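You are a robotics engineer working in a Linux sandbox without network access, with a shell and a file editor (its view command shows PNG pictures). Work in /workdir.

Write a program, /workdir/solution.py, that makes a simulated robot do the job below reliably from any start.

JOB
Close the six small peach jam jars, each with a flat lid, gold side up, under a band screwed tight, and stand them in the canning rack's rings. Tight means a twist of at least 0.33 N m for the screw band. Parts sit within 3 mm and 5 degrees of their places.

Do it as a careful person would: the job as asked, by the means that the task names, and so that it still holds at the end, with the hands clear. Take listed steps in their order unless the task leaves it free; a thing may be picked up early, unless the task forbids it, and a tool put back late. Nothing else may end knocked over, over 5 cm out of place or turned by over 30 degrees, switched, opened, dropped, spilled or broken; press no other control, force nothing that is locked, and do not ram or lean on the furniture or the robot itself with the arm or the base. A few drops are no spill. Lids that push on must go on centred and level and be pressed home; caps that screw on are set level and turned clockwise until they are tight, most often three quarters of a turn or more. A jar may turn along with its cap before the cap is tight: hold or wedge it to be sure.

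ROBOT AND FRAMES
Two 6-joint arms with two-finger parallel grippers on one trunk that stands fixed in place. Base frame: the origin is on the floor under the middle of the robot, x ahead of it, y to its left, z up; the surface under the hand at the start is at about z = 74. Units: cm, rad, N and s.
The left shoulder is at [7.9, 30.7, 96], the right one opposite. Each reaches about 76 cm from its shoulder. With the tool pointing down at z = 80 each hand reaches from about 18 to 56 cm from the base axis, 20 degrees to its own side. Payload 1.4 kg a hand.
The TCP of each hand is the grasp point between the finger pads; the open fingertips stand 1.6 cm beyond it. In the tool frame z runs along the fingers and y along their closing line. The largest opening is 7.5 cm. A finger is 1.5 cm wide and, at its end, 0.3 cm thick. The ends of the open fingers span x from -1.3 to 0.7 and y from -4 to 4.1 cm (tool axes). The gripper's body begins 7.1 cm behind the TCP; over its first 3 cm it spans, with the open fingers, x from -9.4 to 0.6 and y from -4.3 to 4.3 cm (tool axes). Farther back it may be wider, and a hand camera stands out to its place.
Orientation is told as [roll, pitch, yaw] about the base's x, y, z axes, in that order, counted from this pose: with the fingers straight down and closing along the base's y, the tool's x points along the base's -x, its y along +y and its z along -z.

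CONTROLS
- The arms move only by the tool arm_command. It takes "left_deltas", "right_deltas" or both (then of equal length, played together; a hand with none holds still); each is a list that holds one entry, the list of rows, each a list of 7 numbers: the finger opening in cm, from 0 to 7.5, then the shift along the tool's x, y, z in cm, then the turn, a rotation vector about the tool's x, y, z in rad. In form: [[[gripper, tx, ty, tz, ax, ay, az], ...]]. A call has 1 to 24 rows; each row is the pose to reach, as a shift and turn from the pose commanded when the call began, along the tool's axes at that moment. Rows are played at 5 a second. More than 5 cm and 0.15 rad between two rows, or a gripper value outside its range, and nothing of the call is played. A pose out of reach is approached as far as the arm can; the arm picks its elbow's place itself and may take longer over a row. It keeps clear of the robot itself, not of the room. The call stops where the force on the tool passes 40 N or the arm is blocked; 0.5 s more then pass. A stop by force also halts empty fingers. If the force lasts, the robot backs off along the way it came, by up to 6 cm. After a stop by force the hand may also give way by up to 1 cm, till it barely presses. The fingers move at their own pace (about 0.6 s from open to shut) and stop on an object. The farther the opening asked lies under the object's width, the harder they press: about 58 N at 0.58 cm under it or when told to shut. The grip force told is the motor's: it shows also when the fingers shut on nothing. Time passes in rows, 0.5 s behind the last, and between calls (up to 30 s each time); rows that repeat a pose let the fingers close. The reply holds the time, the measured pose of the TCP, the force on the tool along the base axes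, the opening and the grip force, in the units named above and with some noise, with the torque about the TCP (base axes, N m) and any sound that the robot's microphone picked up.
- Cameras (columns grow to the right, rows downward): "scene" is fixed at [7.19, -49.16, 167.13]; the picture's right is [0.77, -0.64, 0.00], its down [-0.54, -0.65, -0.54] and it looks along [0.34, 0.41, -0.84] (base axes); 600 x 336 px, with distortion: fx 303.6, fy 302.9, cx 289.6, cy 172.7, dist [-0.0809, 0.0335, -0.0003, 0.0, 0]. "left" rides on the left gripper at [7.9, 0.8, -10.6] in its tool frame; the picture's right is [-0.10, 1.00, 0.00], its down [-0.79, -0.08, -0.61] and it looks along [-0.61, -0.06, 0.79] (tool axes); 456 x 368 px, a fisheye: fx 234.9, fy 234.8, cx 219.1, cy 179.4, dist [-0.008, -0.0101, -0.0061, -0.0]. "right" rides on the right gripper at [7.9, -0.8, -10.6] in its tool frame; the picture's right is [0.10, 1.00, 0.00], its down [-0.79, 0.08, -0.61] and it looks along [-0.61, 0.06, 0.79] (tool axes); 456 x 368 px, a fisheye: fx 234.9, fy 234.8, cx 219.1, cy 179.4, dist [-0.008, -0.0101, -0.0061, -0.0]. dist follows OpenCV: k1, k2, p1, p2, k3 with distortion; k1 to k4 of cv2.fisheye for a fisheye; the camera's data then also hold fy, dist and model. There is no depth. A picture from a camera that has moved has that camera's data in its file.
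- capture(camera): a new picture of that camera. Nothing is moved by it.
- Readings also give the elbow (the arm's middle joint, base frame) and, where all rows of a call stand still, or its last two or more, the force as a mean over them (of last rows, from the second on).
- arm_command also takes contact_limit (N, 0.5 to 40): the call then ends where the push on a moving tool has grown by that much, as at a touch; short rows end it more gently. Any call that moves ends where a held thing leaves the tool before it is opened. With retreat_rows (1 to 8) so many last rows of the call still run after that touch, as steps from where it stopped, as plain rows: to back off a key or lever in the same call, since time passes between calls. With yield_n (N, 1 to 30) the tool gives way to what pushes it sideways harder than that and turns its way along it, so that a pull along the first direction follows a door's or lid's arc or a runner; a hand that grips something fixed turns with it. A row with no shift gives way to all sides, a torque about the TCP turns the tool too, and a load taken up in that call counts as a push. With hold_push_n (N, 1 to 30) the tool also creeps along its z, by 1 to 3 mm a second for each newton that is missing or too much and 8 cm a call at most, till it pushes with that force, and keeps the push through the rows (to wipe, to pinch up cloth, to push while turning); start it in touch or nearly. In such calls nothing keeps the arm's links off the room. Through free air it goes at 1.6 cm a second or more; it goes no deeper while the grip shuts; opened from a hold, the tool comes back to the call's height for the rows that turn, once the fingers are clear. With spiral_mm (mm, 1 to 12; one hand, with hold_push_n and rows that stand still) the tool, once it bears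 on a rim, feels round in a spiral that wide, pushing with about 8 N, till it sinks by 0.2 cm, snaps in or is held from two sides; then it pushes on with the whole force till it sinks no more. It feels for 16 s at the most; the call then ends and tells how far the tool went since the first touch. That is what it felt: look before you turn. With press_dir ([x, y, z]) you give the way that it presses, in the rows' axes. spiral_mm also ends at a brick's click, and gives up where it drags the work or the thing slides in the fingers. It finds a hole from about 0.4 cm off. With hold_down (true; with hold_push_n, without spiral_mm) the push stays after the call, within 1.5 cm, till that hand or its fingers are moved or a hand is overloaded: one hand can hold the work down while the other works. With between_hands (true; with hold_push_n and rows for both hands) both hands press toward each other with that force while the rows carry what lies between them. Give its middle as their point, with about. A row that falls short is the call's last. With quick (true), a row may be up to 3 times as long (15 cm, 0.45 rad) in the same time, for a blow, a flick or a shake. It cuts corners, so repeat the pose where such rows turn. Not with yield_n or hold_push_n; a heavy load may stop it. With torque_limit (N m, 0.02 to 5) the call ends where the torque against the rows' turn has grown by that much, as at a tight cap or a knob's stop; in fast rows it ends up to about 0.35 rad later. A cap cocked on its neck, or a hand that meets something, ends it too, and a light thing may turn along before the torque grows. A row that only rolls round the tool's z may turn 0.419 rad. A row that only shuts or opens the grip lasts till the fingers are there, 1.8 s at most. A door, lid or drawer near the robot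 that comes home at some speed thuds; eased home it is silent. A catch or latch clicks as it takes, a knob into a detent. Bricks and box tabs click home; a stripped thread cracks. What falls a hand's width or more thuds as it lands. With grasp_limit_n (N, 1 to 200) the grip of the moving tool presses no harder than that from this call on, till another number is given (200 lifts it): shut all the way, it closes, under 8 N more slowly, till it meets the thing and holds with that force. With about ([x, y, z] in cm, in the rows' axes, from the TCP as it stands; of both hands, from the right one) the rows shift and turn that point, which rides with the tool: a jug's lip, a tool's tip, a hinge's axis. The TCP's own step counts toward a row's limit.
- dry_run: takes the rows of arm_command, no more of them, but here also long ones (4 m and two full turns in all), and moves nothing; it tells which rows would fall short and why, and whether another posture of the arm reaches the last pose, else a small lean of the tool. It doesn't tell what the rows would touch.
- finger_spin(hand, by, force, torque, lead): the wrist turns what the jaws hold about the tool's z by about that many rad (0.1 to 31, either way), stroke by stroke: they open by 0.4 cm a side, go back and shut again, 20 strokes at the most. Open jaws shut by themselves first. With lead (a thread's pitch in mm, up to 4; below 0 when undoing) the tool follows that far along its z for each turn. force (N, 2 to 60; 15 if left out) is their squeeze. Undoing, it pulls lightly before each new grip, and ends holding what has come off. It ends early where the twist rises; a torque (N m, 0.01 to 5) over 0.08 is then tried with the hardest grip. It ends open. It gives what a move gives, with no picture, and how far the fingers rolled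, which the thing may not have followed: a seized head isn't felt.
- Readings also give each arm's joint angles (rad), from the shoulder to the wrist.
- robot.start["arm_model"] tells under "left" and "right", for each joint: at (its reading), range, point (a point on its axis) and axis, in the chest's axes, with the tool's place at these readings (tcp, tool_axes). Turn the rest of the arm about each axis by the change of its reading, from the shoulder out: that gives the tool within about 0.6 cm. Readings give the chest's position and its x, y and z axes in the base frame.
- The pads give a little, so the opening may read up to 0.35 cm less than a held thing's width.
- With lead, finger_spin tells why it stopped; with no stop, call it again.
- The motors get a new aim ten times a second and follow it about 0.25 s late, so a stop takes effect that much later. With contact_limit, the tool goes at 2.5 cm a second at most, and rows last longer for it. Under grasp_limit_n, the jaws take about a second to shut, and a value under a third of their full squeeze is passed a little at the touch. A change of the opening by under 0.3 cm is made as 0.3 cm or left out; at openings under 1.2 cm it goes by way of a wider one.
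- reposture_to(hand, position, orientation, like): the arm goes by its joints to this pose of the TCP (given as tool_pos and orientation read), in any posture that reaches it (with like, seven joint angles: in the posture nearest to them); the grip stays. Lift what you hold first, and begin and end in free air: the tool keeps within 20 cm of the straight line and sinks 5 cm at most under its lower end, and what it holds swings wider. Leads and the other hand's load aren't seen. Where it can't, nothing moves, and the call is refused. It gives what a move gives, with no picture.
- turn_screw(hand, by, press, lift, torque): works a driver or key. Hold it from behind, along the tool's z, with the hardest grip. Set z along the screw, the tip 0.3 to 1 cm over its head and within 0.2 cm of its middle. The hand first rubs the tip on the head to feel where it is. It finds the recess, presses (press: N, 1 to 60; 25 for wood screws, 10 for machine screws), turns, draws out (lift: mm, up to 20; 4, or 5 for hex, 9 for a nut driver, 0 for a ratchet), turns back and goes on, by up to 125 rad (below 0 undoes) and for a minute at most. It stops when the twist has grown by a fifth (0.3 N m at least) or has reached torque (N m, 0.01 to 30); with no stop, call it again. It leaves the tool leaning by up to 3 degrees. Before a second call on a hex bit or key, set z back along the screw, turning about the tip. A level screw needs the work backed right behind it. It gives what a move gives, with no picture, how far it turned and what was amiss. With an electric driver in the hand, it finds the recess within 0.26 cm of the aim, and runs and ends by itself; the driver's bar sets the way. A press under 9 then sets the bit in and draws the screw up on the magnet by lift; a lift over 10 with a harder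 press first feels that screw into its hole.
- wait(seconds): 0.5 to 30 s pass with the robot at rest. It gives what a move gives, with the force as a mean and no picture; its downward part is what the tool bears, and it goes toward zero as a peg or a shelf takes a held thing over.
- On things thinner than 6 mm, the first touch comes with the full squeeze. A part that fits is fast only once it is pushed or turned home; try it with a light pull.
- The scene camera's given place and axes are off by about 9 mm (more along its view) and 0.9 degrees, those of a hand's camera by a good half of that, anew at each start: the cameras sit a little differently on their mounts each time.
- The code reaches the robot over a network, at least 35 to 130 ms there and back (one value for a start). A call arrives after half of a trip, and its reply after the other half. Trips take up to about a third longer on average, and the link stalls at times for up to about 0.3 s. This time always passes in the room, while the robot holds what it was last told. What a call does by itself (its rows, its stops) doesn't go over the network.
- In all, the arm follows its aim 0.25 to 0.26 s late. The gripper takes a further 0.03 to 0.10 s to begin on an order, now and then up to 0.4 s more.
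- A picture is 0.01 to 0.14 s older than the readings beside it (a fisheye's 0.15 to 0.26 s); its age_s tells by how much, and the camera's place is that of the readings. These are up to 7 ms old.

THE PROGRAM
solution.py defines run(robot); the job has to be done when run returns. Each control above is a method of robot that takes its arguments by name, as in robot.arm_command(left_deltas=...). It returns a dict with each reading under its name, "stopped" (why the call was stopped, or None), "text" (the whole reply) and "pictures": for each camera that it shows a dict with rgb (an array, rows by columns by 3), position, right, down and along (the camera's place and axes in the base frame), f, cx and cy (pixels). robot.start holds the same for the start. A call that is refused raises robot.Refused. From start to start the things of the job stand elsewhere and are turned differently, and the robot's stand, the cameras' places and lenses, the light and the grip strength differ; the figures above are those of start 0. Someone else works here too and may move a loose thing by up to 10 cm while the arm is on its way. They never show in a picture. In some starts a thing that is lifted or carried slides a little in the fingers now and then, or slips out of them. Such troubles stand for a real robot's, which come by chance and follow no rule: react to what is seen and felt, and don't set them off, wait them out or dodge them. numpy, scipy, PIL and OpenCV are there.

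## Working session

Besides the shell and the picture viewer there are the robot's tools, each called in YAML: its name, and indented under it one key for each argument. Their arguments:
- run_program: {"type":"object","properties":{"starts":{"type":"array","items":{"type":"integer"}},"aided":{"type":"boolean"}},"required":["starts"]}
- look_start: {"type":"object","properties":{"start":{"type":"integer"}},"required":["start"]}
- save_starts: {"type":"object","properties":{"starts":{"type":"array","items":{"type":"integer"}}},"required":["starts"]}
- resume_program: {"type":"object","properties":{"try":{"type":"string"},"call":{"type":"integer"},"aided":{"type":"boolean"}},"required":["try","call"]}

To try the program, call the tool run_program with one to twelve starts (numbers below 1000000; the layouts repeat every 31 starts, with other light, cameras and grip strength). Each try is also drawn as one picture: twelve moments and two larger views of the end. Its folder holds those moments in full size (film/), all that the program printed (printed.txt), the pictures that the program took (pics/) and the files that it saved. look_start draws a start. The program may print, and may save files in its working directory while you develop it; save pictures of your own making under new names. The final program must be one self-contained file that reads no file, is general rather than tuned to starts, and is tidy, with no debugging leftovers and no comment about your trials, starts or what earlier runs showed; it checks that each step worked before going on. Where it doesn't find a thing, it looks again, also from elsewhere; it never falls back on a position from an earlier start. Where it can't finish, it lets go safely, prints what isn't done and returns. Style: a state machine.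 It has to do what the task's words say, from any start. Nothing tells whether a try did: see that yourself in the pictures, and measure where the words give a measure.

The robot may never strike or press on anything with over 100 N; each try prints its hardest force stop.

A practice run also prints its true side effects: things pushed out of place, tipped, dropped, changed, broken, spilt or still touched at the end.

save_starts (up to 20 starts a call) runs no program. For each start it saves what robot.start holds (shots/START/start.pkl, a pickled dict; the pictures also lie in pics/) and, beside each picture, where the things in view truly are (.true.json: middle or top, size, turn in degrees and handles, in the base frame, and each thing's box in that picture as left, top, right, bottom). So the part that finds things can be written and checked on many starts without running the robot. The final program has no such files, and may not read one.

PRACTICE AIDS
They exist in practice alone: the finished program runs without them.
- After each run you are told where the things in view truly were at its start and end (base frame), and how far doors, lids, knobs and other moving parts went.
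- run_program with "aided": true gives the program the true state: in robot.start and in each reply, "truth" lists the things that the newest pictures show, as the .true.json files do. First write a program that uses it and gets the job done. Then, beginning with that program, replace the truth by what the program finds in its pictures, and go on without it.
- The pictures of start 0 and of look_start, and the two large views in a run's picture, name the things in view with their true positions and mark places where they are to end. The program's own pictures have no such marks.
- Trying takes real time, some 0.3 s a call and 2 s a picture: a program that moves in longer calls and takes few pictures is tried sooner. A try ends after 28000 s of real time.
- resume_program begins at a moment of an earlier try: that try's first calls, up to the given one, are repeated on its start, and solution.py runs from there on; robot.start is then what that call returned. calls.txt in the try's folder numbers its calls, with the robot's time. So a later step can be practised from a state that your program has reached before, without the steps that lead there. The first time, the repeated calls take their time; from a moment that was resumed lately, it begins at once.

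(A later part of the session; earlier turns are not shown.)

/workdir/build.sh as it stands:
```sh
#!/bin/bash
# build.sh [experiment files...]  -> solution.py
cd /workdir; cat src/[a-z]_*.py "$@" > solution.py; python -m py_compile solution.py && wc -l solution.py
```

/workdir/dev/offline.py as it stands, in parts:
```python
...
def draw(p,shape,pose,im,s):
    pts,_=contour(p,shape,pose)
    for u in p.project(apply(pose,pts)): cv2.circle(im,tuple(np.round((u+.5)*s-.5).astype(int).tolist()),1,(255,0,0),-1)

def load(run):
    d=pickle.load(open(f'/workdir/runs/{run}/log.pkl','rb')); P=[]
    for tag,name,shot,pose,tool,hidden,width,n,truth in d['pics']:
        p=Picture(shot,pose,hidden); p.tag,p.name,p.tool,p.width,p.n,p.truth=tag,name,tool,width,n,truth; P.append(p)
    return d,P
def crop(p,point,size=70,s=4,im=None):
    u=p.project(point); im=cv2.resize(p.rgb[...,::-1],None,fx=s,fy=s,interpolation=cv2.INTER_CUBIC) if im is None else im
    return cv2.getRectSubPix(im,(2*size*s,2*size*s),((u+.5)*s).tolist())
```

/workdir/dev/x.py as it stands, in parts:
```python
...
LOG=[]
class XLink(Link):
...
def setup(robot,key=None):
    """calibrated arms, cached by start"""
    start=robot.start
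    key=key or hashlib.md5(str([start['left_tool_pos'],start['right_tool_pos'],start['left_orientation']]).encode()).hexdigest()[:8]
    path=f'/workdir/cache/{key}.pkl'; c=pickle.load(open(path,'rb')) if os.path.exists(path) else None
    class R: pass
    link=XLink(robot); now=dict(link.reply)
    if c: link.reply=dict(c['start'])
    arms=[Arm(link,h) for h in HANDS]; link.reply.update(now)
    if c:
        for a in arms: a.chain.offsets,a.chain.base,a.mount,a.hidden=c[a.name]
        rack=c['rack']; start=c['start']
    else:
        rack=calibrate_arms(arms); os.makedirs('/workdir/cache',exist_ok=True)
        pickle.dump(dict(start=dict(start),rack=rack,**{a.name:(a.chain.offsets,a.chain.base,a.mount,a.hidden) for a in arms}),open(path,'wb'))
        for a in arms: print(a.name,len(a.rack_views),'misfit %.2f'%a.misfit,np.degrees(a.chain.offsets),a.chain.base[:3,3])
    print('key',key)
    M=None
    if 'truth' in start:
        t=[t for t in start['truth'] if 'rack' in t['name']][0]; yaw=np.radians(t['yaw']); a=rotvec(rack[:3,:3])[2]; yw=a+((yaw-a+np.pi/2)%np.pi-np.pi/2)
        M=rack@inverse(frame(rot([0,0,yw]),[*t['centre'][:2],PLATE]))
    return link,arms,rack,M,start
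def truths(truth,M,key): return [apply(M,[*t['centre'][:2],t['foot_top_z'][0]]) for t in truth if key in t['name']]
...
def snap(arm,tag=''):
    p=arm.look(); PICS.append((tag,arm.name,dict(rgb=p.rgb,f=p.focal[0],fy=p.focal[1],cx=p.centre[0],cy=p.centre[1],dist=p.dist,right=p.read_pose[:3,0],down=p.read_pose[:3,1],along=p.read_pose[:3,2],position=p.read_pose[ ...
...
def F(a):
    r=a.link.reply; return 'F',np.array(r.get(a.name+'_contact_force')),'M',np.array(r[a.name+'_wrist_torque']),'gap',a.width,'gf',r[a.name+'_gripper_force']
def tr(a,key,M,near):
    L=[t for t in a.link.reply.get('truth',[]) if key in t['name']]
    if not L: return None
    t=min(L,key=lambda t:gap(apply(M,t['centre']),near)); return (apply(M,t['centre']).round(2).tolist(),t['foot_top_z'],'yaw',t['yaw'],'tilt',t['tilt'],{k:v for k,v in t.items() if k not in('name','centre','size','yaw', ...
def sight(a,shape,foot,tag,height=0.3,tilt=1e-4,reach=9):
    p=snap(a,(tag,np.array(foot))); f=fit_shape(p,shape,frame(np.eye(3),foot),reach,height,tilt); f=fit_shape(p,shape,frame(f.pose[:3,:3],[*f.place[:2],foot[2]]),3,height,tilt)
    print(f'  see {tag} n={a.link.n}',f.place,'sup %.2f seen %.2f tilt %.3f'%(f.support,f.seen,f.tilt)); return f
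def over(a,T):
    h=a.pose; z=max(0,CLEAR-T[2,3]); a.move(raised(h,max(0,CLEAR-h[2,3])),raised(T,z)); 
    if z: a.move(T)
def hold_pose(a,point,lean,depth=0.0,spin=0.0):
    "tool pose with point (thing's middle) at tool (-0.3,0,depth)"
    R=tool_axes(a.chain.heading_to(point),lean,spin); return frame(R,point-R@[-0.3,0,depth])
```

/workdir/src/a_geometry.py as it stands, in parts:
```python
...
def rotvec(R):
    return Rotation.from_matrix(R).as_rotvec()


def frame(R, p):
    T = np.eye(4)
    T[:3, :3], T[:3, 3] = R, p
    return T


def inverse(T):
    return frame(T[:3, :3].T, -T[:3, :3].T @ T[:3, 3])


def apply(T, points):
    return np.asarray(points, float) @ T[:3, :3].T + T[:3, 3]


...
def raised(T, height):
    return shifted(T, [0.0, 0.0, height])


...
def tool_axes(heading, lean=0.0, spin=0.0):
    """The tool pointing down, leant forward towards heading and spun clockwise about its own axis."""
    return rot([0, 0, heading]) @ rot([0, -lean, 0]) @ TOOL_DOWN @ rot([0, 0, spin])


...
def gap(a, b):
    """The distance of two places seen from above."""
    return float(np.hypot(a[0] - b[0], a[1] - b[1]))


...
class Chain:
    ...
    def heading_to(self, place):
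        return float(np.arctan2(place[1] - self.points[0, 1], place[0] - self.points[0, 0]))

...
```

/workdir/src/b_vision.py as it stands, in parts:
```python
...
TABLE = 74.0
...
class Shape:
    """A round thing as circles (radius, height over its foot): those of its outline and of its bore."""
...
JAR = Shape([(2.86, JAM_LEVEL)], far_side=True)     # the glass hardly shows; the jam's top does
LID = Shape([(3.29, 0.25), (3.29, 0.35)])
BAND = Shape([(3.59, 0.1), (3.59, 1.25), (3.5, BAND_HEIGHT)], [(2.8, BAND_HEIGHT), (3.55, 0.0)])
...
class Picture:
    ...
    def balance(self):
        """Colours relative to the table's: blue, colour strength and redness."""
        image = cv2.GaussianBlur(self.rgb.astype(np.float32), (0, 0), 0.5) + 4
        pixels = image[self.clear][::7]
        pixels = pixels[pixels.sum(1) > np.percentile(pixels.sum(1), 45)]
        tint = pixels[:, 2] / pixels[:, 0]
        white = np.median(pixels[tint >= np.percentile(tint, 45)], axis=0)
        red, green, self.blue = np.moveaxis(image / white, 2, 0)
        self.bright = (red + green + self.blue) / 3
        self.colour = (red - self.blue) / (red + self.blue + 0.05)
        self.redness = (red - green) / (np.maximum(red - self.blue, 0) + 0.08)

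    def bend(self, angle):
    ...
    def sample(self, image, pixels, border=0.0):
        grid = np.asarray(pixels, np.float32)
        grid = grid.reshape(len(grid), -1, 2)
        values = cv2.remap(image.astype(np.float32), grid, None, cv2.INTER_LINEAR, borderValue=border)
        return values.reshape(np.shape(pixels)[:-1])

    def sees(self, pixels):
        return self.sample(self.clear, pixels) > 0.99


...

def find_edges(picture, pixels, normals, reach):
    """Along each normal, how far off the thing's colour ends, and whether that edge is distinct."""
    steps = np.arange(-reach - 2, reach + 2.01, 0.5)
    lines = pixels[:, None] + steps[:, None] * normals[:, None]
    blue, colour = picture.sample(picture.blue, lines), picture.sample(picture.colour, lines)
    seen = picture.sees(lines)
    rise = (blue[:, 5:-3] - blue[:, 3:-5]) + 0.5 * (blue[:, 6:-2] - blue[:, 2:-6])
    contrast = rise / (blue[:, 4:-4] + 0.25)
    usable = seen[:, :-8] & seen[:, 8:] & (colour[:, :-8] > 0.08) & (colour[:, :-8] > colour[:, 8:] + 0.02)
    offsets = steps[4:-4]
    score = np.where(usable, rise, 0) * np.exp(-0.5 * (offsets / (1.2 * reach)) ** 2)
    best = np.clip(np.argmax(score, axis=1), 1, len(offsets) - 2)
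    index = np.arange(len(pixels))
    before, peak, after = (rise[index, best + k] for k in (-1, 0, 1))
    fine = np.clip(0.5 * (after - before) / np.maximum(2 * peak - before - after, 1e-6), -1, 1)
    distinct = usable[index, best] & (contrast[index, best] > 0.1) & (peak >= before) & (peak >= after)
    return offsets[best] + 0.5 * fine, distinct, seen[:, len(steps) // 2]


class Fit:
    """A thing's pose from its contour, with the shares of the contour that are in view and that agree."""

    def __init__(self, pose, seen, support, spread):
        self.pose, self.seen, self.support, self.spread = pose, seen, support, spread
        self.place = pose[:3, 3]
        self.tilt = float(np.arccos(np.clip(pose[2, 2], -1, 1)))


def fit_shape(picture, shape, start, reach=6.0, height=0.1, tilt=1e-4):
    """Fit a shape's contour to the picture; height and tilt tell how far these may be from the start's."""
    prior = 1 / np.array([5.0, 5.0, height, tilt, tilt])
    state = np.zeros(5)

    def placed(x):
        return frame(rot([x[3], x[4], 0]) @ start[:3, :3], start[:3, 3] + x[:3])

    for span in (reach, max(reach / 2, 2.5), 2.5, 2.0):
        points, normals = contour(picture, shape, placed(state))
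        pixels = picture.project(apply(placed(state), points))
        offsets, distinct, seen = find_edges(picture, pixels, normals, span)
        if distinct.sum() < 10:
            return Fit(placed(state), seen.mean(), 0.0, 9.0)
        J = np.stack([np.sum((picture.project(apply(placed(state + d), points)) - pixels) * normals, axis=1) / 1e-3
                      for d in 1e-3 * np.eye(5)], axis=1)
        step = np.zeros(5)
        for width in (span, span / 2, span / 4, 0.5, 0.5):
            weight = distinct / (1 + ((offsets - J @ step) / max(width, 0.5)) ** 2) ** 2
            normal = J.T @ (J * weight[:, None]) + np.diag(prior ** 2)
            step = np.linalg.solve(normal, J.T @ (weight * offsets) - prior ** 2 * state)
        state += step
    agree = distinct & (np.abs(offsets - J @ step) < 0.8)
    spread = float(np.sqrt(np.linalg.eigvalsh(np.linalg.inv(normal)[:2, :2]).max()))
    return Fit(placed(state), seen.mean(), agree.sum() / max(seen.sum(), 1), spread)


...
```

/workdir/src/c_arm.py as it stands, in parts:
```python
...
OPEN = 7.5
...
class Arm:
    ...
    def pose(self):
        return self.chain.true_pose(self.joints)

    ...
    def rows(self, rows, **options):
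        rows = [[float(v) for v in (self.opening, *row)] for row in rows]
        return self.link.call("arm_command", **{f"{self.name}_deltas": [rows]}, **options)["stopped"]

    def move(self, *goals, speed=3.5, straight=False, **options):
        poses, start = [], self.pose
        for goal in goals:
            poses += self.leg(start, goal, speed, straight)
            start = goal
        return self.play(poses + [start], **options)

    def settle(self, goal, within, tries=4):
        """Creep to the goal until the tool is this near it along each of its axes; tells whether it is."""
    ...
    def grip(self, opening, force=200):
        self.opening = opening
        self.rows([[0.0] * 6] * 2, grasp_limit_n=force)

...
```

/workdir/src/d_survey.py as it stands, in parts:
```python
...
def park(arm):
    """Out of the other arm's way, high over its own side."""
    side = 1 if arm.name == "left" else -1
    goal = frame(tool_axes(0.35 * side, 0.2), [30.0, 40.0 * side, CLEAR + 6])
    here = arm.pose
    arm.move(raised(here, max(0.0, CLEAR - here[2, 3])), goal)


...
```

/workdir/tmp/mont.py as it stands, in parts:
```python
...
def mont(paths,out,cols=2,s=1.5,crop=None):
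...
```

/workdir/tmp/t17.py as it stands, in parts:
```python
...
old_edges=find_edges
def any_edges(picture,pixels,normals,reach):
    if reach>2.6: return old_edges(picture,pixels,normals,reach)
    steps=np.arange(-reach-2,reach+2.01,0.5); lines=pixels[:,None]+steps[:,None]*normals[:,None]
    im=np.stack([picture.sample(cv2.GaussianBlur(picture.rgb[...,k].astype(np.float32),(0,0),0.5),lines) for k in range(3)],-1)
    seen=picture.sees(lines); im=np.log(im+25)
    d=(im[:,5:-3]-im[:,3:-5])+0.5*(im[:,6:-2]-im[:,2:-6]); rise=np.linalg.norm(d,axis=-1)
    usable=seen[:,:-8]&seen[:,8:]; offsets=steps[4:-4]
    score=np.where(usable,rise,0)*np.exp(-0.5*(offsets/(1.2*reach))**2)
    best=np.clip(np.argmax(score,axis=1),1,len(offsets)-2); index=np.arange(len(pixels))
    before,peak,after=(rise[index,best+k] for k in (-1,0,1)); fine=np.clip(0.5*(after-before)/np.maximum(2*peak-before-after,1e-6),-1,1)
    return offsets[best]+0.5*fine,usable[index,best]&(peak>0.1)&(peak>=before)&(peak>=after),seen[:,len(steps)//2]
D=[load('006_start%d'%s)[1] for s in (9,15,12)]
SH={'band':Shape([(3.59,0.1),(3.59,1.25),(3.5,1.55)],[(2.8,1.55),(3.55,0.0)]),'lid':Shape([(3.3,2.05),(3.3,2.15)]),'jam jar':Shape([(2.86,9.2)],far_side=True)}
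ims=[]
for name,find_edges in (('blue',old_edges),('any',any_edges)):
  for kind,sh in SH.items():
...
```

run_program:
  starts: [9,15]
  aided: true

```text
start 9: the program ran to its end; ended at 125 s after 79 calls; force stops 0; side effects: none; picture: runs/007_start9/film.png
truly, at the start (base frame, cm): canning rack middle [50.4, 9.1, 75.6], turned -91.0 degrees; small peach jam jar middle [46.2, 53.7, 78.9], turned 160.0 degrees; flat jam lid middle [47.3, -13.7, 76.0], turned 178.0 degrees; small peach jam jar middle [43.6, 42.7, 78.9], turned -171.0 degrees; flat jam lid middle [47.0, -23.7, 76.0], turned 178.0 degrees; small peach jam jar middle [48.2, 32.6, 78.9], turned 177.0 degrees; flat jam lid middle [46.6, -33.6, 76.0], turned 178.0 degrees; small peach jam jar middle [70.9, 57.5, 78.9], turned 153.0 degrees; flat jam lid middle [57.3, -14.0, 76.0], turned 178.0 degrees; small peach jam jar middle [57.1, 44.9, 78.9], turned -96.0 degrees; flat jam lid middle [56.9, -24.0, 76.0], turned 178.0 degrees; small peach jam jar middle [33.3, 13.0, 78.9], turned -115.0 degrees; flat jam lid middle [56.6, -34.0, 76.0], turned 178.0 degrees; screw band middle [28.0, -14.3, 74.8], turned -142.0 degrees; screw band middle [33.3, 27.9, 74.8], turned 178.0 degrees; screw band middle [33.0, 0.6, 74.8], turned -133.0 degrees
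truly, at the end (base frame, cm): canning rack middle [50.4, 9.1, 75.6], turned -91.0 degrees; small peach jam jar middle [46.2, 53.7, 78.9], turned 160.0 degrees; flat jam lid middle [47.3, -13.7, 76.0], turned 178.0 degrees; small peach jam jar middle [43.6, 42.7, 78.9], turned -171.0 degrees; flat jam lid middle [33.3, 13.0, 83.8], turned -132.0 degrees; small peach jam jar middle [48.2, 32.6, 78.9], turned 177.0 degrees; flat jam lid middle [46.6, -33.6, 76.0], turned 178.0 degrees; small peach jam jar middle [70.9, 57.5, 78.9], turned 153.0 degrees; flat jam lid middle [57.3, -14.0, 76.0], turned 178.0 degrees; small peach jam jar middle [57.1, 44.9, 78.9], turned -96.0 degrees; flat jam lid middle [56.9, -24.0, 76.0], turned 178.0 degrees; small peach jam jar middle [33.3, 13.0, 78.9], turned -115.0 degrees; flat jam lid middle [56.6, -34.0, 76.0], turned 178.0 degrees; screw band middle [28.0, -14.3, 74.8], turned -142.0 degrees; screw band middle [33.3, 27.9, 74.8], turned 178.0 degrees; screw band middle [33.0, 0.6, 74.8], turned -133.0 degrees
left 9 misfit 1.45 [ 0.    0.18 -1.17  5.4   2.08 -0.42] [ 0.03 -0.28 -0.5 ]
right 9 misfit 1.07 [ 0.    0.28 -0.66  4.83 -0.4  -0.55] [ 1.46 -0.65 -0.69]
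key 42331ac4
before F [ 0.2 -0.6  1.1] M [0.02 0.02 0.02] gap 0.0 gf 35.1
touch [ 35.86 -51.95  74.19] F [-0.5  0.4 -0.5] M [ 0.01 -0.01  0.01] gap 0.0 gf 35.5
time: 77.9
left_tool_pos: [31.96, 40.37, 97.52]
left_orientation: [-0.03, -0.288, 0.358]
left_contact_force: [0.6, -0.4, -0.4]
left_wrist_torque: [0.01, 0.0, -0.01]
left_finger_gap: 7.51
left_gripper_force: 0.1
left_joint angles: [-0.398, -0.068, 0.0, 1.901, 1.025, 1.531, -0.038]
left_elbow: [6.2, 3
before F [-1.  -0.6  1. ] M [-0.01  0.   -0.01] gap 0.0 gf 35.1
  [53] stopped: stopped in row 10 (right hand): the force on the tool changed by as much as was asked; the commanded pose now lies on the row's line, as far along as the tool got
touch [21.91 -3.11 75.71] F [ 0.1 -0.2  1. ] M [-0.01 -0.03 -0.03] gap 0.0 gf 35.3

  see lid n=58 [ 45.4  -23.43  76.04] sup 0.56 seen 1.00 tilt 0.000
([45.75, -23.34, 76.0], [75.8, 76.2], 'yaw', 178.0, 'tilt', 0, {})
settled True [ 0.01  0.1  -0.03] F [-0.4  0.5  0.4] M [-0.04  0.06 -0.06] gap 7.51 gf 0.0
F [ 0.2 -0.1  1.1] M [-0.05 -0.01 -0.03] gap 6.53 gf 12.8
([45.65, -23.34, 76.0], [75.8, 76.2], 'yaw', 178.0, 'tilt', 0, {})
F [-0.2 -0.2 -0.2] M [-0.02 -0.02  0.02] gap 6.53 gf 12.1
  see held n=68 [ 44.93 -23.56  80.47] sup 0.60 seen 0.99 tilt 0.055
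  expected [ 45.1  -23.47  80.36] ([45.35, -23.34, 80.2], [80.0, 80.5], 'yaw', 178.0, 'tilt', 1, {})
  see jar n=70 [31.45 13.5  73.87] sup 0.88 seen 1.00 tilt 0.000
([31.56, 13.17, 78.9], [74.0, 83.8], 'yaw', -115.0, 'tilt', 0, {})
  see held n=71 [31.9  13.18 93.24] sup 0.64 seen 1.00 tilt 0.015
  expected [31.89 13.26 93.2 ] ([32.06, 12.98, 93.2], [93.0, 93.5], 'yaw', -132.0, 'tilt', 1, {})
settled True F [-0.2 -1.   0.5] M [-0.01  0.01  0.03] gap 6.53 gf 12.1
([31.45, 13.27, 84.4], [84.2, 84.7], 'yaw', -132.0, 'tilt', 1, {})
[31.52 13.55 83.81] F [ 1.5 -0.2  2.6] M [ 0.02  0.02 -0.01] gap 6.53 gf 11.6
([31.65, 13.37, 83.9], [83.6, 84.2], 'yaw', -132.0, 'tilt', 1, {})
  see placed n=79 [31.5  13.27 83.86] sup 0.47 seen 1.00 tilt 0.000
([31.56, 13.17, 83.8], [83.6, 84.0], 'yaw', -132.0, 'tilt', 0, {}) ([31.56, 13.17, 78.9], [74.0, 83.8], 'yaw', -115.0, 'tilt', 0, {})

start 15: the program ran to its end; ended at 127 s after 82 calls; force stops 0; side effects: none; picture: runs/007_start15/film.png
truly, at the start (base frame, cm): canning rack middle [49.8, 19.9, 75.6], turned -94.0 degrees; small peach jam jar middle [57.7, 56.9, 78.9], turned -162.0 degrees; flat jam lid middle [48.1, -5.6, 76.0], turned -174.0 degrees; small peach jam jar middle [66.1, 68.0, 78.9], turned 38.0 degrees; flat jam lid middle [49.1, -15.5, 76.0], turned -174.0 degrees; small peach jam jar middle [31.0, 12.6, 78.9], turned 126.0 degrees; flat jam lid middle [50.2, -25.5, 76.0], turned -174.0 degrees; small peach jam jar middle [59.6, 44.1, 78.9], turned -22.0 degrees; flat jam lid middle [58.0, -4.5, 76.0], turned -174.0 degrees; small peach jam jar middle [46.7, 70.5, 78.9], turned -176.0 degrees; flat jam lid middle [59.1, -14.5, 76.0], turned -174.0 degrees; small peach jam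 jar middle [39.0, 46.3, 78.9], turned 41.0 degrees; flat jam lid middle [60.2, -24.4, 76.0], turned -174.0 degrees; screw band middle [32.6, -0.3, 74.8], turned -48.0 degrees; screw band middle [30.4, 29.8, 74.8], turned 28.0 degrees; screw band middle [37.1, -13.4, 74.8], turned 178.0 degrees
truly, at the end (base frame, cm): canning rack middle [49.8, 19.9, 75.6], turned -94.0 degrees; small peach jam jar middle [57.7, 56.9, 78.9], turned -162.0 degrees; flat jam lid middle [48.1, -5.6, 76.0], turned -174.0 degrees; small peach jam jar middle [66.1, 68.0, 78.9], turned 38.0 degrees; flat jam lid middle [30.9, 12.6, 83.8], turned -133.0 degrees; small peach jam jar middle [31.0, 12.6, 78.9], turned 126.0 degrees; flat jam lid middle [50.2, -25.5, 76.0], turned -174.0 degrees; small peach jam jar middle [59.6, 44.1, 78.9], turned -22.0 degrees; flat jam lid middle [58.0, -4.5, 76.0], turned -174.0 degrees; small peach jam jar middle [46.7, 70.5, 78.9], turned -176.0 degrees; flat jam lid middle [59.1, -14.5, 76.0], turned -174.0 degrees; small peach jam jar middle [39.0, 46.3, 78.9], turned 41.0 degrees; flat jam lid middle [60.2, -24.4, 76.0], turned -174.0 degrees; screw band middle [32.6, -0.3, 74.8], turned -48.0 degrees; screw band middle [30.4, 29.8, 74.8], turned 28.0 degrees; screw band middle [37.1, -13.4, 74.8], turned 178.0 degrees
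left 9 misfit 0.76 [ 0.   -0.13 -0.56 -3.3   0.12 -2.17] [-0.71 -0.35  0.2 ]
right 9 misfit 1.46 [ 0.    0.33 -0.22  1.15 -0.56 -2.77] [ 2.74 -0.48 -0.19]
key 20eafc63
before F [-1.2  0.   1. ] M [-0.01  0.02  0.02] gap 0.0 gf 38.9
touch [ 36.09 -52.08  74.5 ] F [-0.5  0.2  0.3] M [ 0.01 -0.02  0.02] gap 0.0 gf 38.4
time: 79.2
left_tool_pos: [29.64, 39.14, 96.75]
left_orientation: [-0.003, -0.134, 0.386]
left_contact_force: [-0.9, -0.6, -0.2]
left_wrist_torque: [0.02, -0.04, -0.02]
left_finger_gap: 7.5
left_gripper_force: 0.1
left_joint angles: [-0.372, -0.026, 0.0, 1.887, 1.148, 1.571, 0.014]
left_elbow: [7.2,
before F [-1.5 -0.4  0.7] M [-0.01 -0.01 -0.02] gap 0.0 gf 39.1
touch [22.04 -3.03 75.76] F [-1.5 -0.5  0.2] M [-0.02  0.01  0.01] gap 0.0 gf 39.0

  see lid n=62 [ 50.1  -15.65  75.93] sup 0.63 seen 1.00 tilt 0.000
([49.91, -15.38, 76.0], [75.8, 76.2], 'yaw', -174.0, 'tilt', 0, {})
settled True [0.02 0.05 0.02] F [-0.2 -0.6 -0.6] M [ 0.   -0.01 -0.02] gap 7.5 gf 0.1
F [0.7 0.4 2.3] M [0.   0.01 0.  ] gap 6.54 gf 11.0
([50.01, -15.58, 76.0], [75.8, 76.2], 'yaw', -174.0, 'tilt', 0, {})
F [ 0.  -0.4  0. ] M [0.03 0.   0.  ] gap 6.54 gf 11.4
  see held n=68 [ 49.69 -15.95  80.23] sup 0.37 seen 0.93 tilt 0.036
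  expected [ 49.84 -15.76  80.13] ([49.81, -15.68, 80.2], [79.9, 80.4], 'yaw', -174.0, 'tilt', 1, {})
  see jar n=70 [31.32 12.84 73.93] sup 0.83 seen 1.00 tilt 0.000
([31.54, 12.55, 78.9], [74.0, 83.8], 'yaw', 126.0, 'tilt', 0, {})
  see held n=71 [31.64 12.45 93.49] sup 0.72 seen 0.92 tilt 0.024
  expected [31.67 12.67 93.35] ([31.95, 12.35, 93.4], [93.2, 93.7], 'yaw', -133.0, 'tilt', 1, {})
settled False F [1.6 1.6 0.2] M [-0.04 -0.01  0.  ] gap 6.54 gf 11.1
([31.44, 12.45, 84.3], [84.0, 84.5], 'yaw', -133.0, 'tilt', 0, {})
[31.35 12.87 84.06] F [1.6 0.1 0. ] M [-0.01 -0.02 -0.01] gap 6.54 gf 10.6
([31.44, 12.55, 84.2], [84.0, 84.4], 'yaw', -133.0, 'tilt', 0, {})
  see placed n=82 [31.36 12.75 83.76] sup 0.59 seen 1.00 tilt 0.000
([31.44, 12.55, 83.8], [83.6, 84.0], 'yaw', -133.0, 'tilt', 0, {}) ([31.54, 12.55, 78.9], [74.0, 83.8], 'yaw', 126.0, 'tilt', 0, {})
```

```bash
cd /workdir && mv cache/42331ac4.pkl cache/9.pkl && mv cache/20eafc63.pkl cache/15.pkl && python - <<'E'
s=open('dev/x.py').read()
s=s.replace("key=key or hashlib.md5(str([start['left_tool_pos'],start['right_tool_pos'],start['left_orientation']]).encode()).hexdigest()[:8]","key=key or __import__('re').search(r'start(\\d+)',os.getcwd()).group(1)")
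s=s.replace("link=XLink(robot); now=dict(link.reply)","link=XLink(robot); now=dict(link.reply); now.pop('pictures',None)")
open('dev/x.py','w').write(s)
E
cat > dev/e_band.py <<'E'
def experiment(robot):
    link,(L,R),rack,M,start=setup(robot)
    T0=start['truth']; near=lambda a,k:sorted(truths(T0,M,k),key=a.chain.distance_to)
    a=R; a.move(raised(a.pose,4)); a.grip(0); xy=[23,-5]
    T=frame(tool_axes(a.chain.heading_to(xy)),[*xy,76.3]); over(a,raised(T,2)); a.move(T,speed=.8); a.settle(T,0.1); print('before',*F(a)); LOG.append('press')
    for i in range(7): a.rows([[0,0,.2,0,0,0],[0,0,.4,0,0,0],[0,0,.4,0,0,0],[0,0,.4,0,0,0]]); print(i,(inverse(T)@a.pose)[:3,3],rotvec((inverse(T)@a.pose)[:3,:3]),*F(a)[:4])
    a.rows([[0,0,-k,0,0,0] for k in (1,2,3,4,5,5)]); LOG.append('end'); a.grip(OPEN); park(a)
    a=L; jar=near(R,'jam jar')[0]; band=near(L,'band')[0]
    over(a,raised(hold_pose(a,band+[0,0,0],0,1.95),4)); f=sight(a,BAND,band,'band'); print(tr(a,'band',M,band))
    G=hold_pose(a,f.place,0,1.95); a.move(raised(G,1.8),speed=1); print(a.settle(raised(G,1.8),[.2,.05,.2])); f=sight(a,BAND,f.place,'band'); G=hold_pose(a,f.place,0,1.95)
    print(a.settle(raised(G,1.8),[.2,.05,.2])); a.move(G,speed=0.5,straight=True); print('settled',a.settle(G,[.2,.15,.12]),(inverse(a.pose)@G)[:3,3],*F(a))
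    a.grip(0,40); print(*F(a)); snap(a,('held',apply(a.pose,[0,0,1]))); print(tr(a,'band',M,band))
    here=a.pose; inhand=inverse(here)@frame(np.eye(3),f.place); a.move(raised(here,5),speed=1.5,straight=True); print(*F(a))
    g=sight(a,BAND,(a.pose@inhand)[:3,3],'held',0.2,0.05); print('  expected',(a.pose@inhand)[:3,3],tr(a,'band',M,band)); inhand=inverse(a.pose)@g.pose; print('inhand',inhand[:3,3],inhand[:3,2])
    G=hold_pose(a,jar+[0,0,10],0,1.95,-1.8); V=G@frame(np.eye(3),[-5,0,-7]); over(a,V); j=sight(a,LID,jar+[0,0,9.65],'lid on jar'); print(tr(a,'lid',M,jar))
    R_=tool_axes(a.chain.heading_to(jar),0,-1.8); G=frame(R_,[*j.place[:2],TABLE+10.3]-R_@inhand[:3,3])
    a.move(G,speed=1.5); print('settled',a.settle(G,0.05),(inverse(a.pose)@G)[:3,3],*F(a)); snap(a,('above',jar+[0,0,10])); print(tr(a,'band',M,jar),tr(a,'lid',M,jar))
    for i in range(6):
        a.rows([[0,0,.15,0,0,0],[0,0,.35,0,0,0],[0,0,.35,0,0,0]]); print(i,(a.pose@inhand)[:3,3],*F(a)[:4])
    snap(a,('on',jar+[0,0,10])); print(tr(a,'band',M,jar),tr(a,'lid',M,jar),tr(a,'jam jar',M,jar)); print(link.n)
E
./build.sh dev/x.py dev/e_band.py
```

```text
758 solution.py
```

resume_program:
  try: "007_start9"
  call: 79
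  aided: true

```text
start 9: the program ran to its end; ended at 183 s after 41 calls; force stops 0; side effects: jj band1 is still touched; picture: runs/008_start9/film.png
truly, at the start (base frame, cm): canning rack middle [50.4, 9.1, 75.6], turned -91.0 degrees; small peach jam jar middle [46.2, 53.7, 78.9], turned 160.0 degrees; flat jam lid middle [47.3, -13.7, 76.0], turned 178.0 degrees; small peach jam jar middle [43.6, 42.7, 78.9], turned -171.0 degrees; flat jam lid middle [47.0, -23.7, 76.0], turned 178.0 degrees; small peach jam jar middle [48.2, 32.6, 78.9], turned 177.0 degrees; flat jam lid middle [46.6, -33.6, 76.0], turned 178.0 degrees; small peach jam jar middle [70.9, 57.5, 78.9], turned 153.0 degrees; flat jam lid middle [57.3, -14.0, 76.0], turned 178.0 degrees; small peach jam jar middle [57.1, 44.9, 78.9], turned -96.0 degrees; flat jam lid middle [56.9, -24.0, 76.0], turned 178.0 degrees; small peach jam jar middle [33.3, 13.0, 78.9], turned -115.0 degrees; flat jam lid middle [56.6, -34.0, 76.0], turned 178.0 degrees; screw band middle [28.0, -14.3, 74.8], turned -142.0 degrees; screw band middle [33.3, 27.9, 74.8], turned 178.0 degrees; screw band middle [33.0, 0.6, 74.8], turned -133.0 degrees
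truly, at the end (base frame, cm): canning rack middle [50.4, 9.1, 75.6], turned -91.0 degrees; small peach jam jar middle [46.2, 53.7, 78.9], turned 160.0 degrees; flat jam lid middle [47.3, -13.7, 76.0], turned 178.0 degrees; small peach jam jar middle [43.6, 42.7, 78.9], turned -171.0 degrees; flat jam lid middle [33.3, 13.0, 83.8], turned -132.0 degrees; small peach jam jar middle [48.2, 32.6, 78.9], turned 177.0 degrees; flat jam lid middle [46.6, -33.6, 76.0], turned 178.0 degrees; small peach jam jar middle [70.9, 57.5, 78.9], turned 153.0 degrees; flat jam lid middle [57.3, -14.0, 76.0], turned 178.0 degrees; small peach jam jar middle [57.1, 44.9, 78.9], turned -96.0 degrees; flat jam lid middle [56.9, -24.0, 76.0], turned 178.0 degrees; small peach jam jar middle [33.3, 13.0, 78.9], turned -115.0 degrees; flat jam lid middle [56.6, -34.0, 76.0], turned 178.0 degrees; screw band middle [28.0, -14.3, 74.8], turned -142.0 degrees; screw band middle [33.6, 13.1, 84.8], turned -109.0 degrees; screw band middle [33.0, 0.6, 74.8], turned -133.0 degrees
key 9
before F [0.7 0.1 0.1] M [-0.01  0.04 -0.01] gap 0.0 gf 40.3
0 [-0.03 -0.    0.52] [ 0. -0. -0.] F [ 1.  -0.2  0.3] M [-0.02  0.03 -0.01]
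1 [-0.06 -0.02  0.64] [ 0. -0. -0.] F [-0.7 -0.9  3.7] M [ 0.   -0.01  0.05]
2 [-0.07  0.    0.67] [ 0. -0. -0.] F [-0.3 -1.3  5.1] M [-0.04  0.01 -0.01]
3 [-0.07  0.02  0.69] [ 0. -0. -0.] F [-0.5 -1.2  7.4] M [-0.03  0.03 -0.04]
4 [-0.03  0.02  0.73] [ 0.  0. -0.] F [-1.  -1.   9.9] M [-0.05  0.02  0.  ]
5 [-0.02  0.01  0.76] [ 0. -0. -0.] F [-2.2 -1.5 12.2] M [-0.08  0.04  0.02]
6 [-0.06  0.    0.81] [ 0.    0.01 -0.  ] F [-1.3 -1.7 15.6] M [-0.02 -0.07 -0.01]
  see band n=18 [31.62 28.42 73.81] sup 0.77 seen 1.00 tilt 0.000
([31.35, 28.07, 74.8], [74.0, 75.5], 'yaw', 178.0, 'tilt', 0, {})
True
  see band n=21 [31.63 28.42 73.81] sup 0.78 seen 1.00 tilt 0.000
True
settled True [ 0.12 -0.07  0.01] F [-0.1 -0.8  0.3] M [-0.02  0.01  0.03] gap 7.51 gf 0.1
F [0.7 0.3 0.5] M [ 0.01 -0.07  0.04] gap 7.09 gf 36.7
([31.35, 28.17, 74.8], [74.0, 75.6], 'yaw', 178.0, 'tilt', 0, {})
F [ 0.1 -0.1 -0.8] M [-0.03 -0.02 -0.01] gap 7.09 gf 36.1
  see held n=26 [31.49 28.54 78.43] sup 0.75 seen 0.91 tilt 0.004
  expected [31.4  28.43 78.5 ] ([31.15, 28.27, 79.3], [78.5, 80.1], 'yaw', 178.0, 'tilt', 0, {})
inhand [-0.31 -0.    1.98] [ 0.02 -0.   -1.  ]
  see lid on jar n=28 [31.8  13.48 83.24] sup 0.45 seen 1.00 tilt 0.000
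([31.56, 13.17, 83.8], [83.6, 84.0], 'yaw', -132.0, 'tilt', 0, {})
settled True [-0.    0.04 -0.  ] F [-1.4  0.8  0.5] M [0.   0.01 0.01] gap 7.09 gf 36.2
([31.75, 13.37, 85.1], [84.4, 85.9], 'yaw', -108.0, 'tilt', 0, {}) ([31.56, 13.17, 83.8], [83.6, 84.0], 'yaw', -132.0, 'tilt', 0, {})
0 [31.9  13.38 84.15] F [-0.4 -0.1 -0.4] M [ 0.02  0.02 -0.02]
1 [31.99 13.33 83.88] F [0.5 0.  2.8] M [ 0.09  0.09 -0.03]
2 [31.99 13.32 83.85] F [0.3 0.6 5.5] M [ 0.14  0.17 -0.02]
3 [31.97 13.32 83.85] F [0.3 1.  7.8] M [ 0.2   0.21 -0.04]
4 [31.96 13.3  83.82] F [0.4 1.2 9.5] M [ 0.24  0.38 -0.06]
5 [31.97 13.28 83.78] F [ 0.5  1.2 11.9] M [ 0.3   0.37 -0.04]
([31.85, 13.28, 84.8], [84.0, 85.5], 'yaw', -109.0, 'tilt', 0, {}) ([31.56, 13.17, 83.8], [83.6, 84.0], 'yaw', -132.0, 'tilt', 0, {}) ([31.56, 13.17, 78.9], [74.0, 83.8], 'yaw', -115.0, 'tilt', 0, {})
41
```

```bash
cd /workdir && cat > tmp/t18.py <<'E'
exec(open('dev/offline.py').read())
ims=[]
d,P=load('008_start9'); d2,P2=load('007_start9')
for p in [P2[-1],P2[-4]]+P[2:]:
    c=p.tag[1]; im=cv2.resize(p.rgb[...,::-1],None,fx=3,fy=3,interpolation=cv2.INTER_CUBIC)
    if p.tag[0] in('lid on jar','placed'):
        for h in (0.3,0.05):
            f=fit_shape(p,LID,frame(np.eye(3),c),9,h); print(p.tag[0],f.place,f.support)
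        draw(p,LID,f.pose,im,3)
    ims.append(crop(p,c,82,3,im))
mont(ims[:2]+ims[3:],'tmp/a.png',3,1)
E
python tmp/t18.py
```

```text
placed [31.52 13.38 83.78] 0.4533333333333333
placed [31.54 13.43 83.73] 0.4666666666666667
lid on jar [31.81 13.47 83.29] 0.42391304347826086
lid on jar [31.59 13.32 83.66] 0.4777777777777778
```

View /workdir/tmp/a.png

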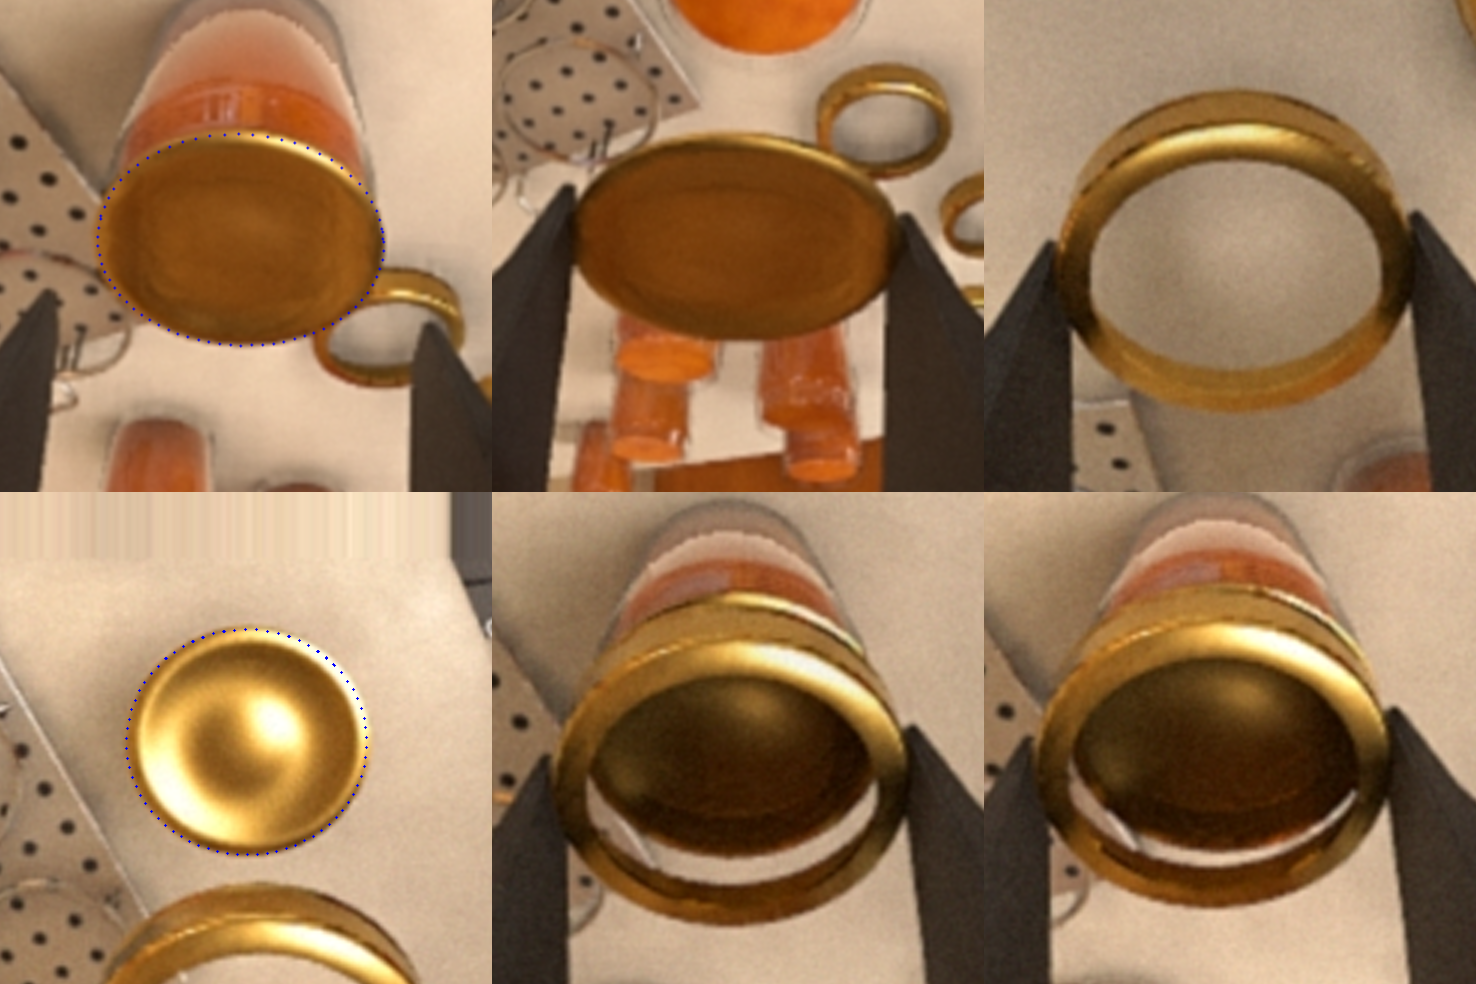

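```bash
cd /workdir && python - <<'E'
s=open('tmp/t17.py').read()
a=s.index('def any_edges'); b=s.index("D=[load")
s=s[:a]+'''def any_edges(picture,pixels,normals,reach):
    if reach>3.1: return old_edges(picture,pixels,normals,reach)
    steps=np.arange(-reach-2,reach+5.51,0.5); lines=pixels[:,None]+steps[:,None]*normals[:,None]
    if not hasattr(picture,'g'): picture.g=cv2.GaussianBlur(picture.rgb.astype(np.float32),(0,0),0.5)*[.6,.6,1.3]/picture.rgb[picture.clear].mean()
    im=np.stack([picture.sample(picture.g[...,k],lines) for k in range(3)],-1)
    seen=picture.sees(lines); n=len(steps)-15
    d=(im[:,5:-3]-im[:,3:-5])+0.5*(im[:,6:-2]-im[:,2:-6]); full=np.linalg.norm(d,axis=-1); rise=full[:,:n]
    beyond=np.max([full[:,k:k+n] for k in (4,5,6,7)],axis=0)
    usable=seen[:,:n]&seen[:,8:8+n]; offsets=steps[4:4+n]
    peaks=(rise>=np.roll(rise,1,1))&(rise>=full[:,1:n+1])
    score=np.where(usable&peaks,rise/(beyond+0.06),0)*np.exp(-0.5*(offsets/(1.2*reach))**2)
    best=np.clip(np.argmax(score,axis=1),1,len(offsets)-2); index=np.arange(len(pixels))
    before,peak,after=(rise[index,best+k] for k in (-1,0,1)); fine=np.clip(0.5*(after-before)/np.maximum(2*peak-before-after,1e-6),-1,1)
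    return offsets[best]+0.5*fine,usable[index,best]&(peak>0.08)&(score[index,best]>0.7),seen[:,n//2+4]
'''+s[b:]
s+='''
d,P=load('008_start9'); d2,P2=load('007_start9'); d3,P3=load('007_start15')
for find_edges in (old_edges,any_edges):
  for p in (P[4],P2[-1],P3[-1]):
    f=fit_shape(p,LID,frame(np.eye(3),p.tag[1]),9,.5); f=fit_shape(p,LID,f.pose,3,.5); print(f.place,f.support)
'''
open('tmp/t17.py','w').write(s)
E
python tmp/t17.py
```

```text
blue band 26 [0.06, 0.055, 0.019] sup [0.63 0.75] z [ 0.05 -0.01  0.04  0.01  0.08  0.18]
blue lid 30 [0.078, 0.084, 0.167] sup [0.53 0.68] z [0.27 0.08 0.3  0.16 0.16 0.31]
blue jam jar 30 [0.05, 0.057, 0.065] sup [0.63 0.78] z [-0.08 -0.07 -0.   -0.16 -0.05 -0.01]
any band 26 [0.061, 0.053, 0.02] sup [0.81 0.89] z [0.07 0.01 0.05 0.02 0.09 0.22]
any lid 30 [0.077, 0.076, 0.089] sup [0.7  0.82] z [0.43 0.28 0.46 0.36 0.29 0.46]
any jam jar 30 [0.063, 0.06, 0.045] sup [0.73 0.88] z [-0.03 -0.07  0.02 -0.11 -0.02  0.  ]
[31.76 13.56 82.91] 0.5217391304347826
[31.5  13.3  83.85] 0.52
[31.36 12.74 83.77] 0.5394736842105263
[31.76 13.57 82.87] 0.5591397849462365
[31.5  13.27 83.87] 0.6533333333333333
[31.35 12.65 83.84] 0.8421052631578947
```

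View /workdir/tmp/a.png

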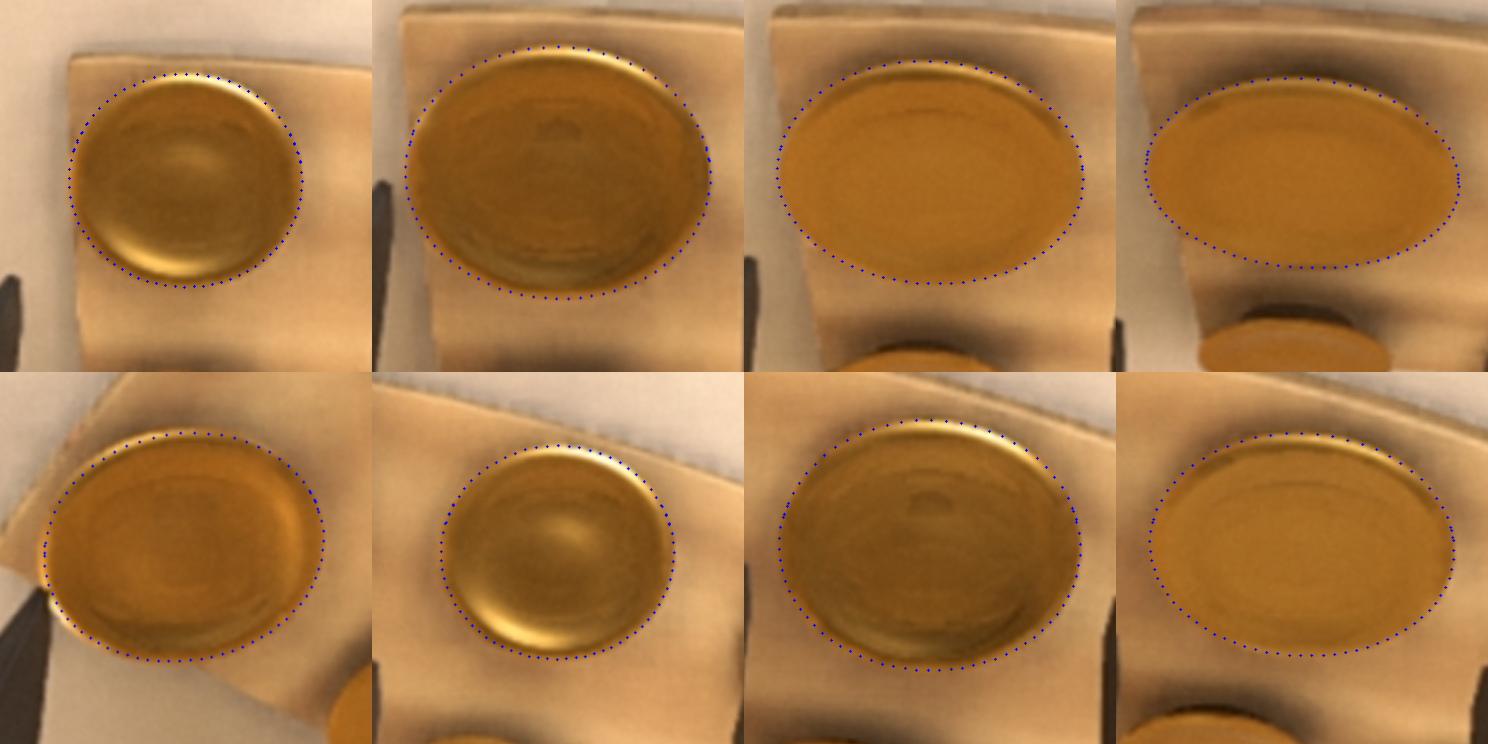

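```bash
cd /workdir && python - <<'E'
s=open('src/b_vision.py').read()
a=s.index('def find_edges'); b=s.index('class Fit:')
s=s[:a]+'''def find_edges(picture, pixels, normals, reach):
    """Along each normal: how far off the thing's edge is, whether it is distinct, and whether it is in view.

    From afar the edge is where the thing's colour ends; close up it is the last step before an even
    background, which a highlight on the rim does not mislead."""
    steps = np.arange(-reach - 2, reach + 5.51, 0.5)
    count = len(steps) - 15
    offsets = steps[4:4 + count]
    lines = pixels[:, None] + steps[:, None] * normals[:, None]
    seen = picture.sees(lines)
    usable = seen[:, :count] & seen[:, 8:8 + count]
    rgb = picture.sample(picture.balanced, lines)
    change = (rgb[:, 5:-3] - rgb[:, 3:-5]) + 0.5 * (rgb[:, 6:-2] - rgb[:, 2:-6])
    if reach > 3:
        colour = picture.sample(picture.colour, lines)
        inside, outside = colour[:, :count], colour[:, 8:8 + count]
        step = change[:, :count, 2]
        usable &= (inside > 0.08) & (inside > outside + 0.02) & (step > 0.1 * (rgb[:, 4:4 + count, 2] + 0.25))
        merit = step
    else:
        size = np.linalg.norm(change, axis=-1)
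        step = size[:, :count]
        merit = step / (np.max([size[:, k:k + count] for k in (4, 5, 6, 7)], axis=0) + 0.06)
        usable &= (step > 0.07) & (merit > 0.7)
    usable[:, 1:-1] &= (step[:, 1:-1] >= step[:, :-2]) & (step[:, 1:-1] >= step[:, 2:])
    best = 1 + np.argmax((np.where(usable, merit, 0) * np.exp(-0.5 * (offsets / (1.2 * reach)) ** 2))[:, 1:-1], axis=1)
    index = np.arange(len(pixels))
    before, peak, after = (step[index, best + k] for k in (-1, 0, 1))
    fine = np.clip(0.5 * (after - before) / np.maximum(2 * peak - before - after, 1e-6), -1, 1)
    return offsets[best] + 0.5 * fine, usable[index, best], seen[:, 4 + count // 2]


'''+s[b:]
s=s.replace('''        red, green, self.blue = np.moveaxis(image / white, 2, 0)
        self.bright = (red + green + self.blue) / 3
        self.colour = (red - self.blue) / (red + self.blue + 0.05)
        self.redness = (red - green) / (np.maximum(red - self.blue, 0) + 0.08)
''','''        self.balanced = (image / white).astype(np.float32)
        red, green, blue = np.moveaxis(self.balanced, 2, 0)
        self.bright = (red + green + blue) / 3
        self.colour = (red - blue) / (red + blue + 0.05)
        self.redness = (red - green) / (np.maximum(red - blue, 0) + 0.08)
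''').replace("Colours relative to the table's: blue, colour strength and redness.","Colours relative to the table's, with their brightness, strength and redness.")
s=s.replace("return values.reshape(np.shape(pixels)[:-1])","return values.reshape(np.shape(pixels)[:-1] + image.shape[2:])")
s=s.replace('''    prior = 1 / np.array([5.0, 5.0, height, tilt, tilt])
    state''','''    state''')
s=s.replace('''    for span in (reach, max(reach / 2, 2.5), 2.5, 2.0):
''','''    for span, freedom in ((reach, 0.05), (max(reach / 2, 3.0), 0.1), (3.0, 0.3), (3.0, 1.0), (2.0, 1.0)):
        prior = 1 / np.array([5.0, 5.0, height * freedom, tilt * freedom, tilt * freedom])
''')
s=s.replace("LID = Shape([(3.29, 0.25), (3.29, 0.35)])","LID = Shape([(3.34, 0.22), (3.32, 0.38)])")
open('src/b_vision.py','w').write(s)
s=open('dev/x.py').read()
s=s.replace("; f=fit_shape(p,shape,frame(f.pose[:3,:3],[*f.place[:2],foot[2]]),3,height,tilt)","")
open('dev/x.py','w').write(s)
E
cat > tmp/t19.py <<'E'
exec(open('dev/offline.py').read())
D=[load('006_start%d'%s)[1] for s in (9,15,12)]
for kind,sh in {'band':BAND,'lid':LID,'jam jar':JAR}.items():
    out=[];sup=[];zs=[]; t=time.time()
    for P in D:
        G={}
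        for p in P:
            if p.tag[0]==kind:
                c=p.tag[1]; f=fit_shape(p,sh,frame(np.eye(3),c),9,height=0.5)
                if f.support>0.3 and gap(f.place,c)<1: G.setdefault(tuple(c),[]).append(f.place); sup.append(f.support)
        for c,v in G.items(): out+=list(v-np.mean(v,0)); zs.append(np.mean(v,0)[2]-c[2])
    print(kind,len(out),np.std(out,0).round(3).tolist(),'sup',np.percentile(sup,[5,50]),'z',np.array(zs),(time.time()-t)/30)
d,P=load('008_start9'); d2,P2=load('007_start9'); d3,P3=load('007_start15')
for p in (P[4],P2[-1],P3[-1]):
  for h in (.05,.5):
    f=fit_shape(p,LID,frame(np.eye(3),[*p.tag[1][:2],83.6]),9,h); print(f.place,f.support)
E
python tmp/t19.py
```

```text
band 26 [0.062, 0.052, 0.024] sup [0.81 0.89] z [0.08 0.02 0.06 0.03 0.1  0.23] 0.008524123827616375
lid 30 [0.073, 0.105, 0.123] sup [0.65 0.84] z [0.26 0.11 0.31 0.19 0.14 0.32] 0.005436348915100098
jam jar 30 [0.055, 0.059, 0.036] sup [0.72 0.88] z [ 0.01 -0.01  0.06 -0.06  0.03  0.04] 0.004196850458780924
[31.55 13.34 83.63] 0.9390243902439024
[31.54 13.33 83.7 ] 0.9634146341463414
[31.59 13.5  83.61] 0.6447368421052632
[31.58 13.42 83.7 ] 0.6973684210526315
[31.41 12.88 83.6 ] 0.7333333333333333
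[31.41 12.84 83.63] 0.7466666666666667
```

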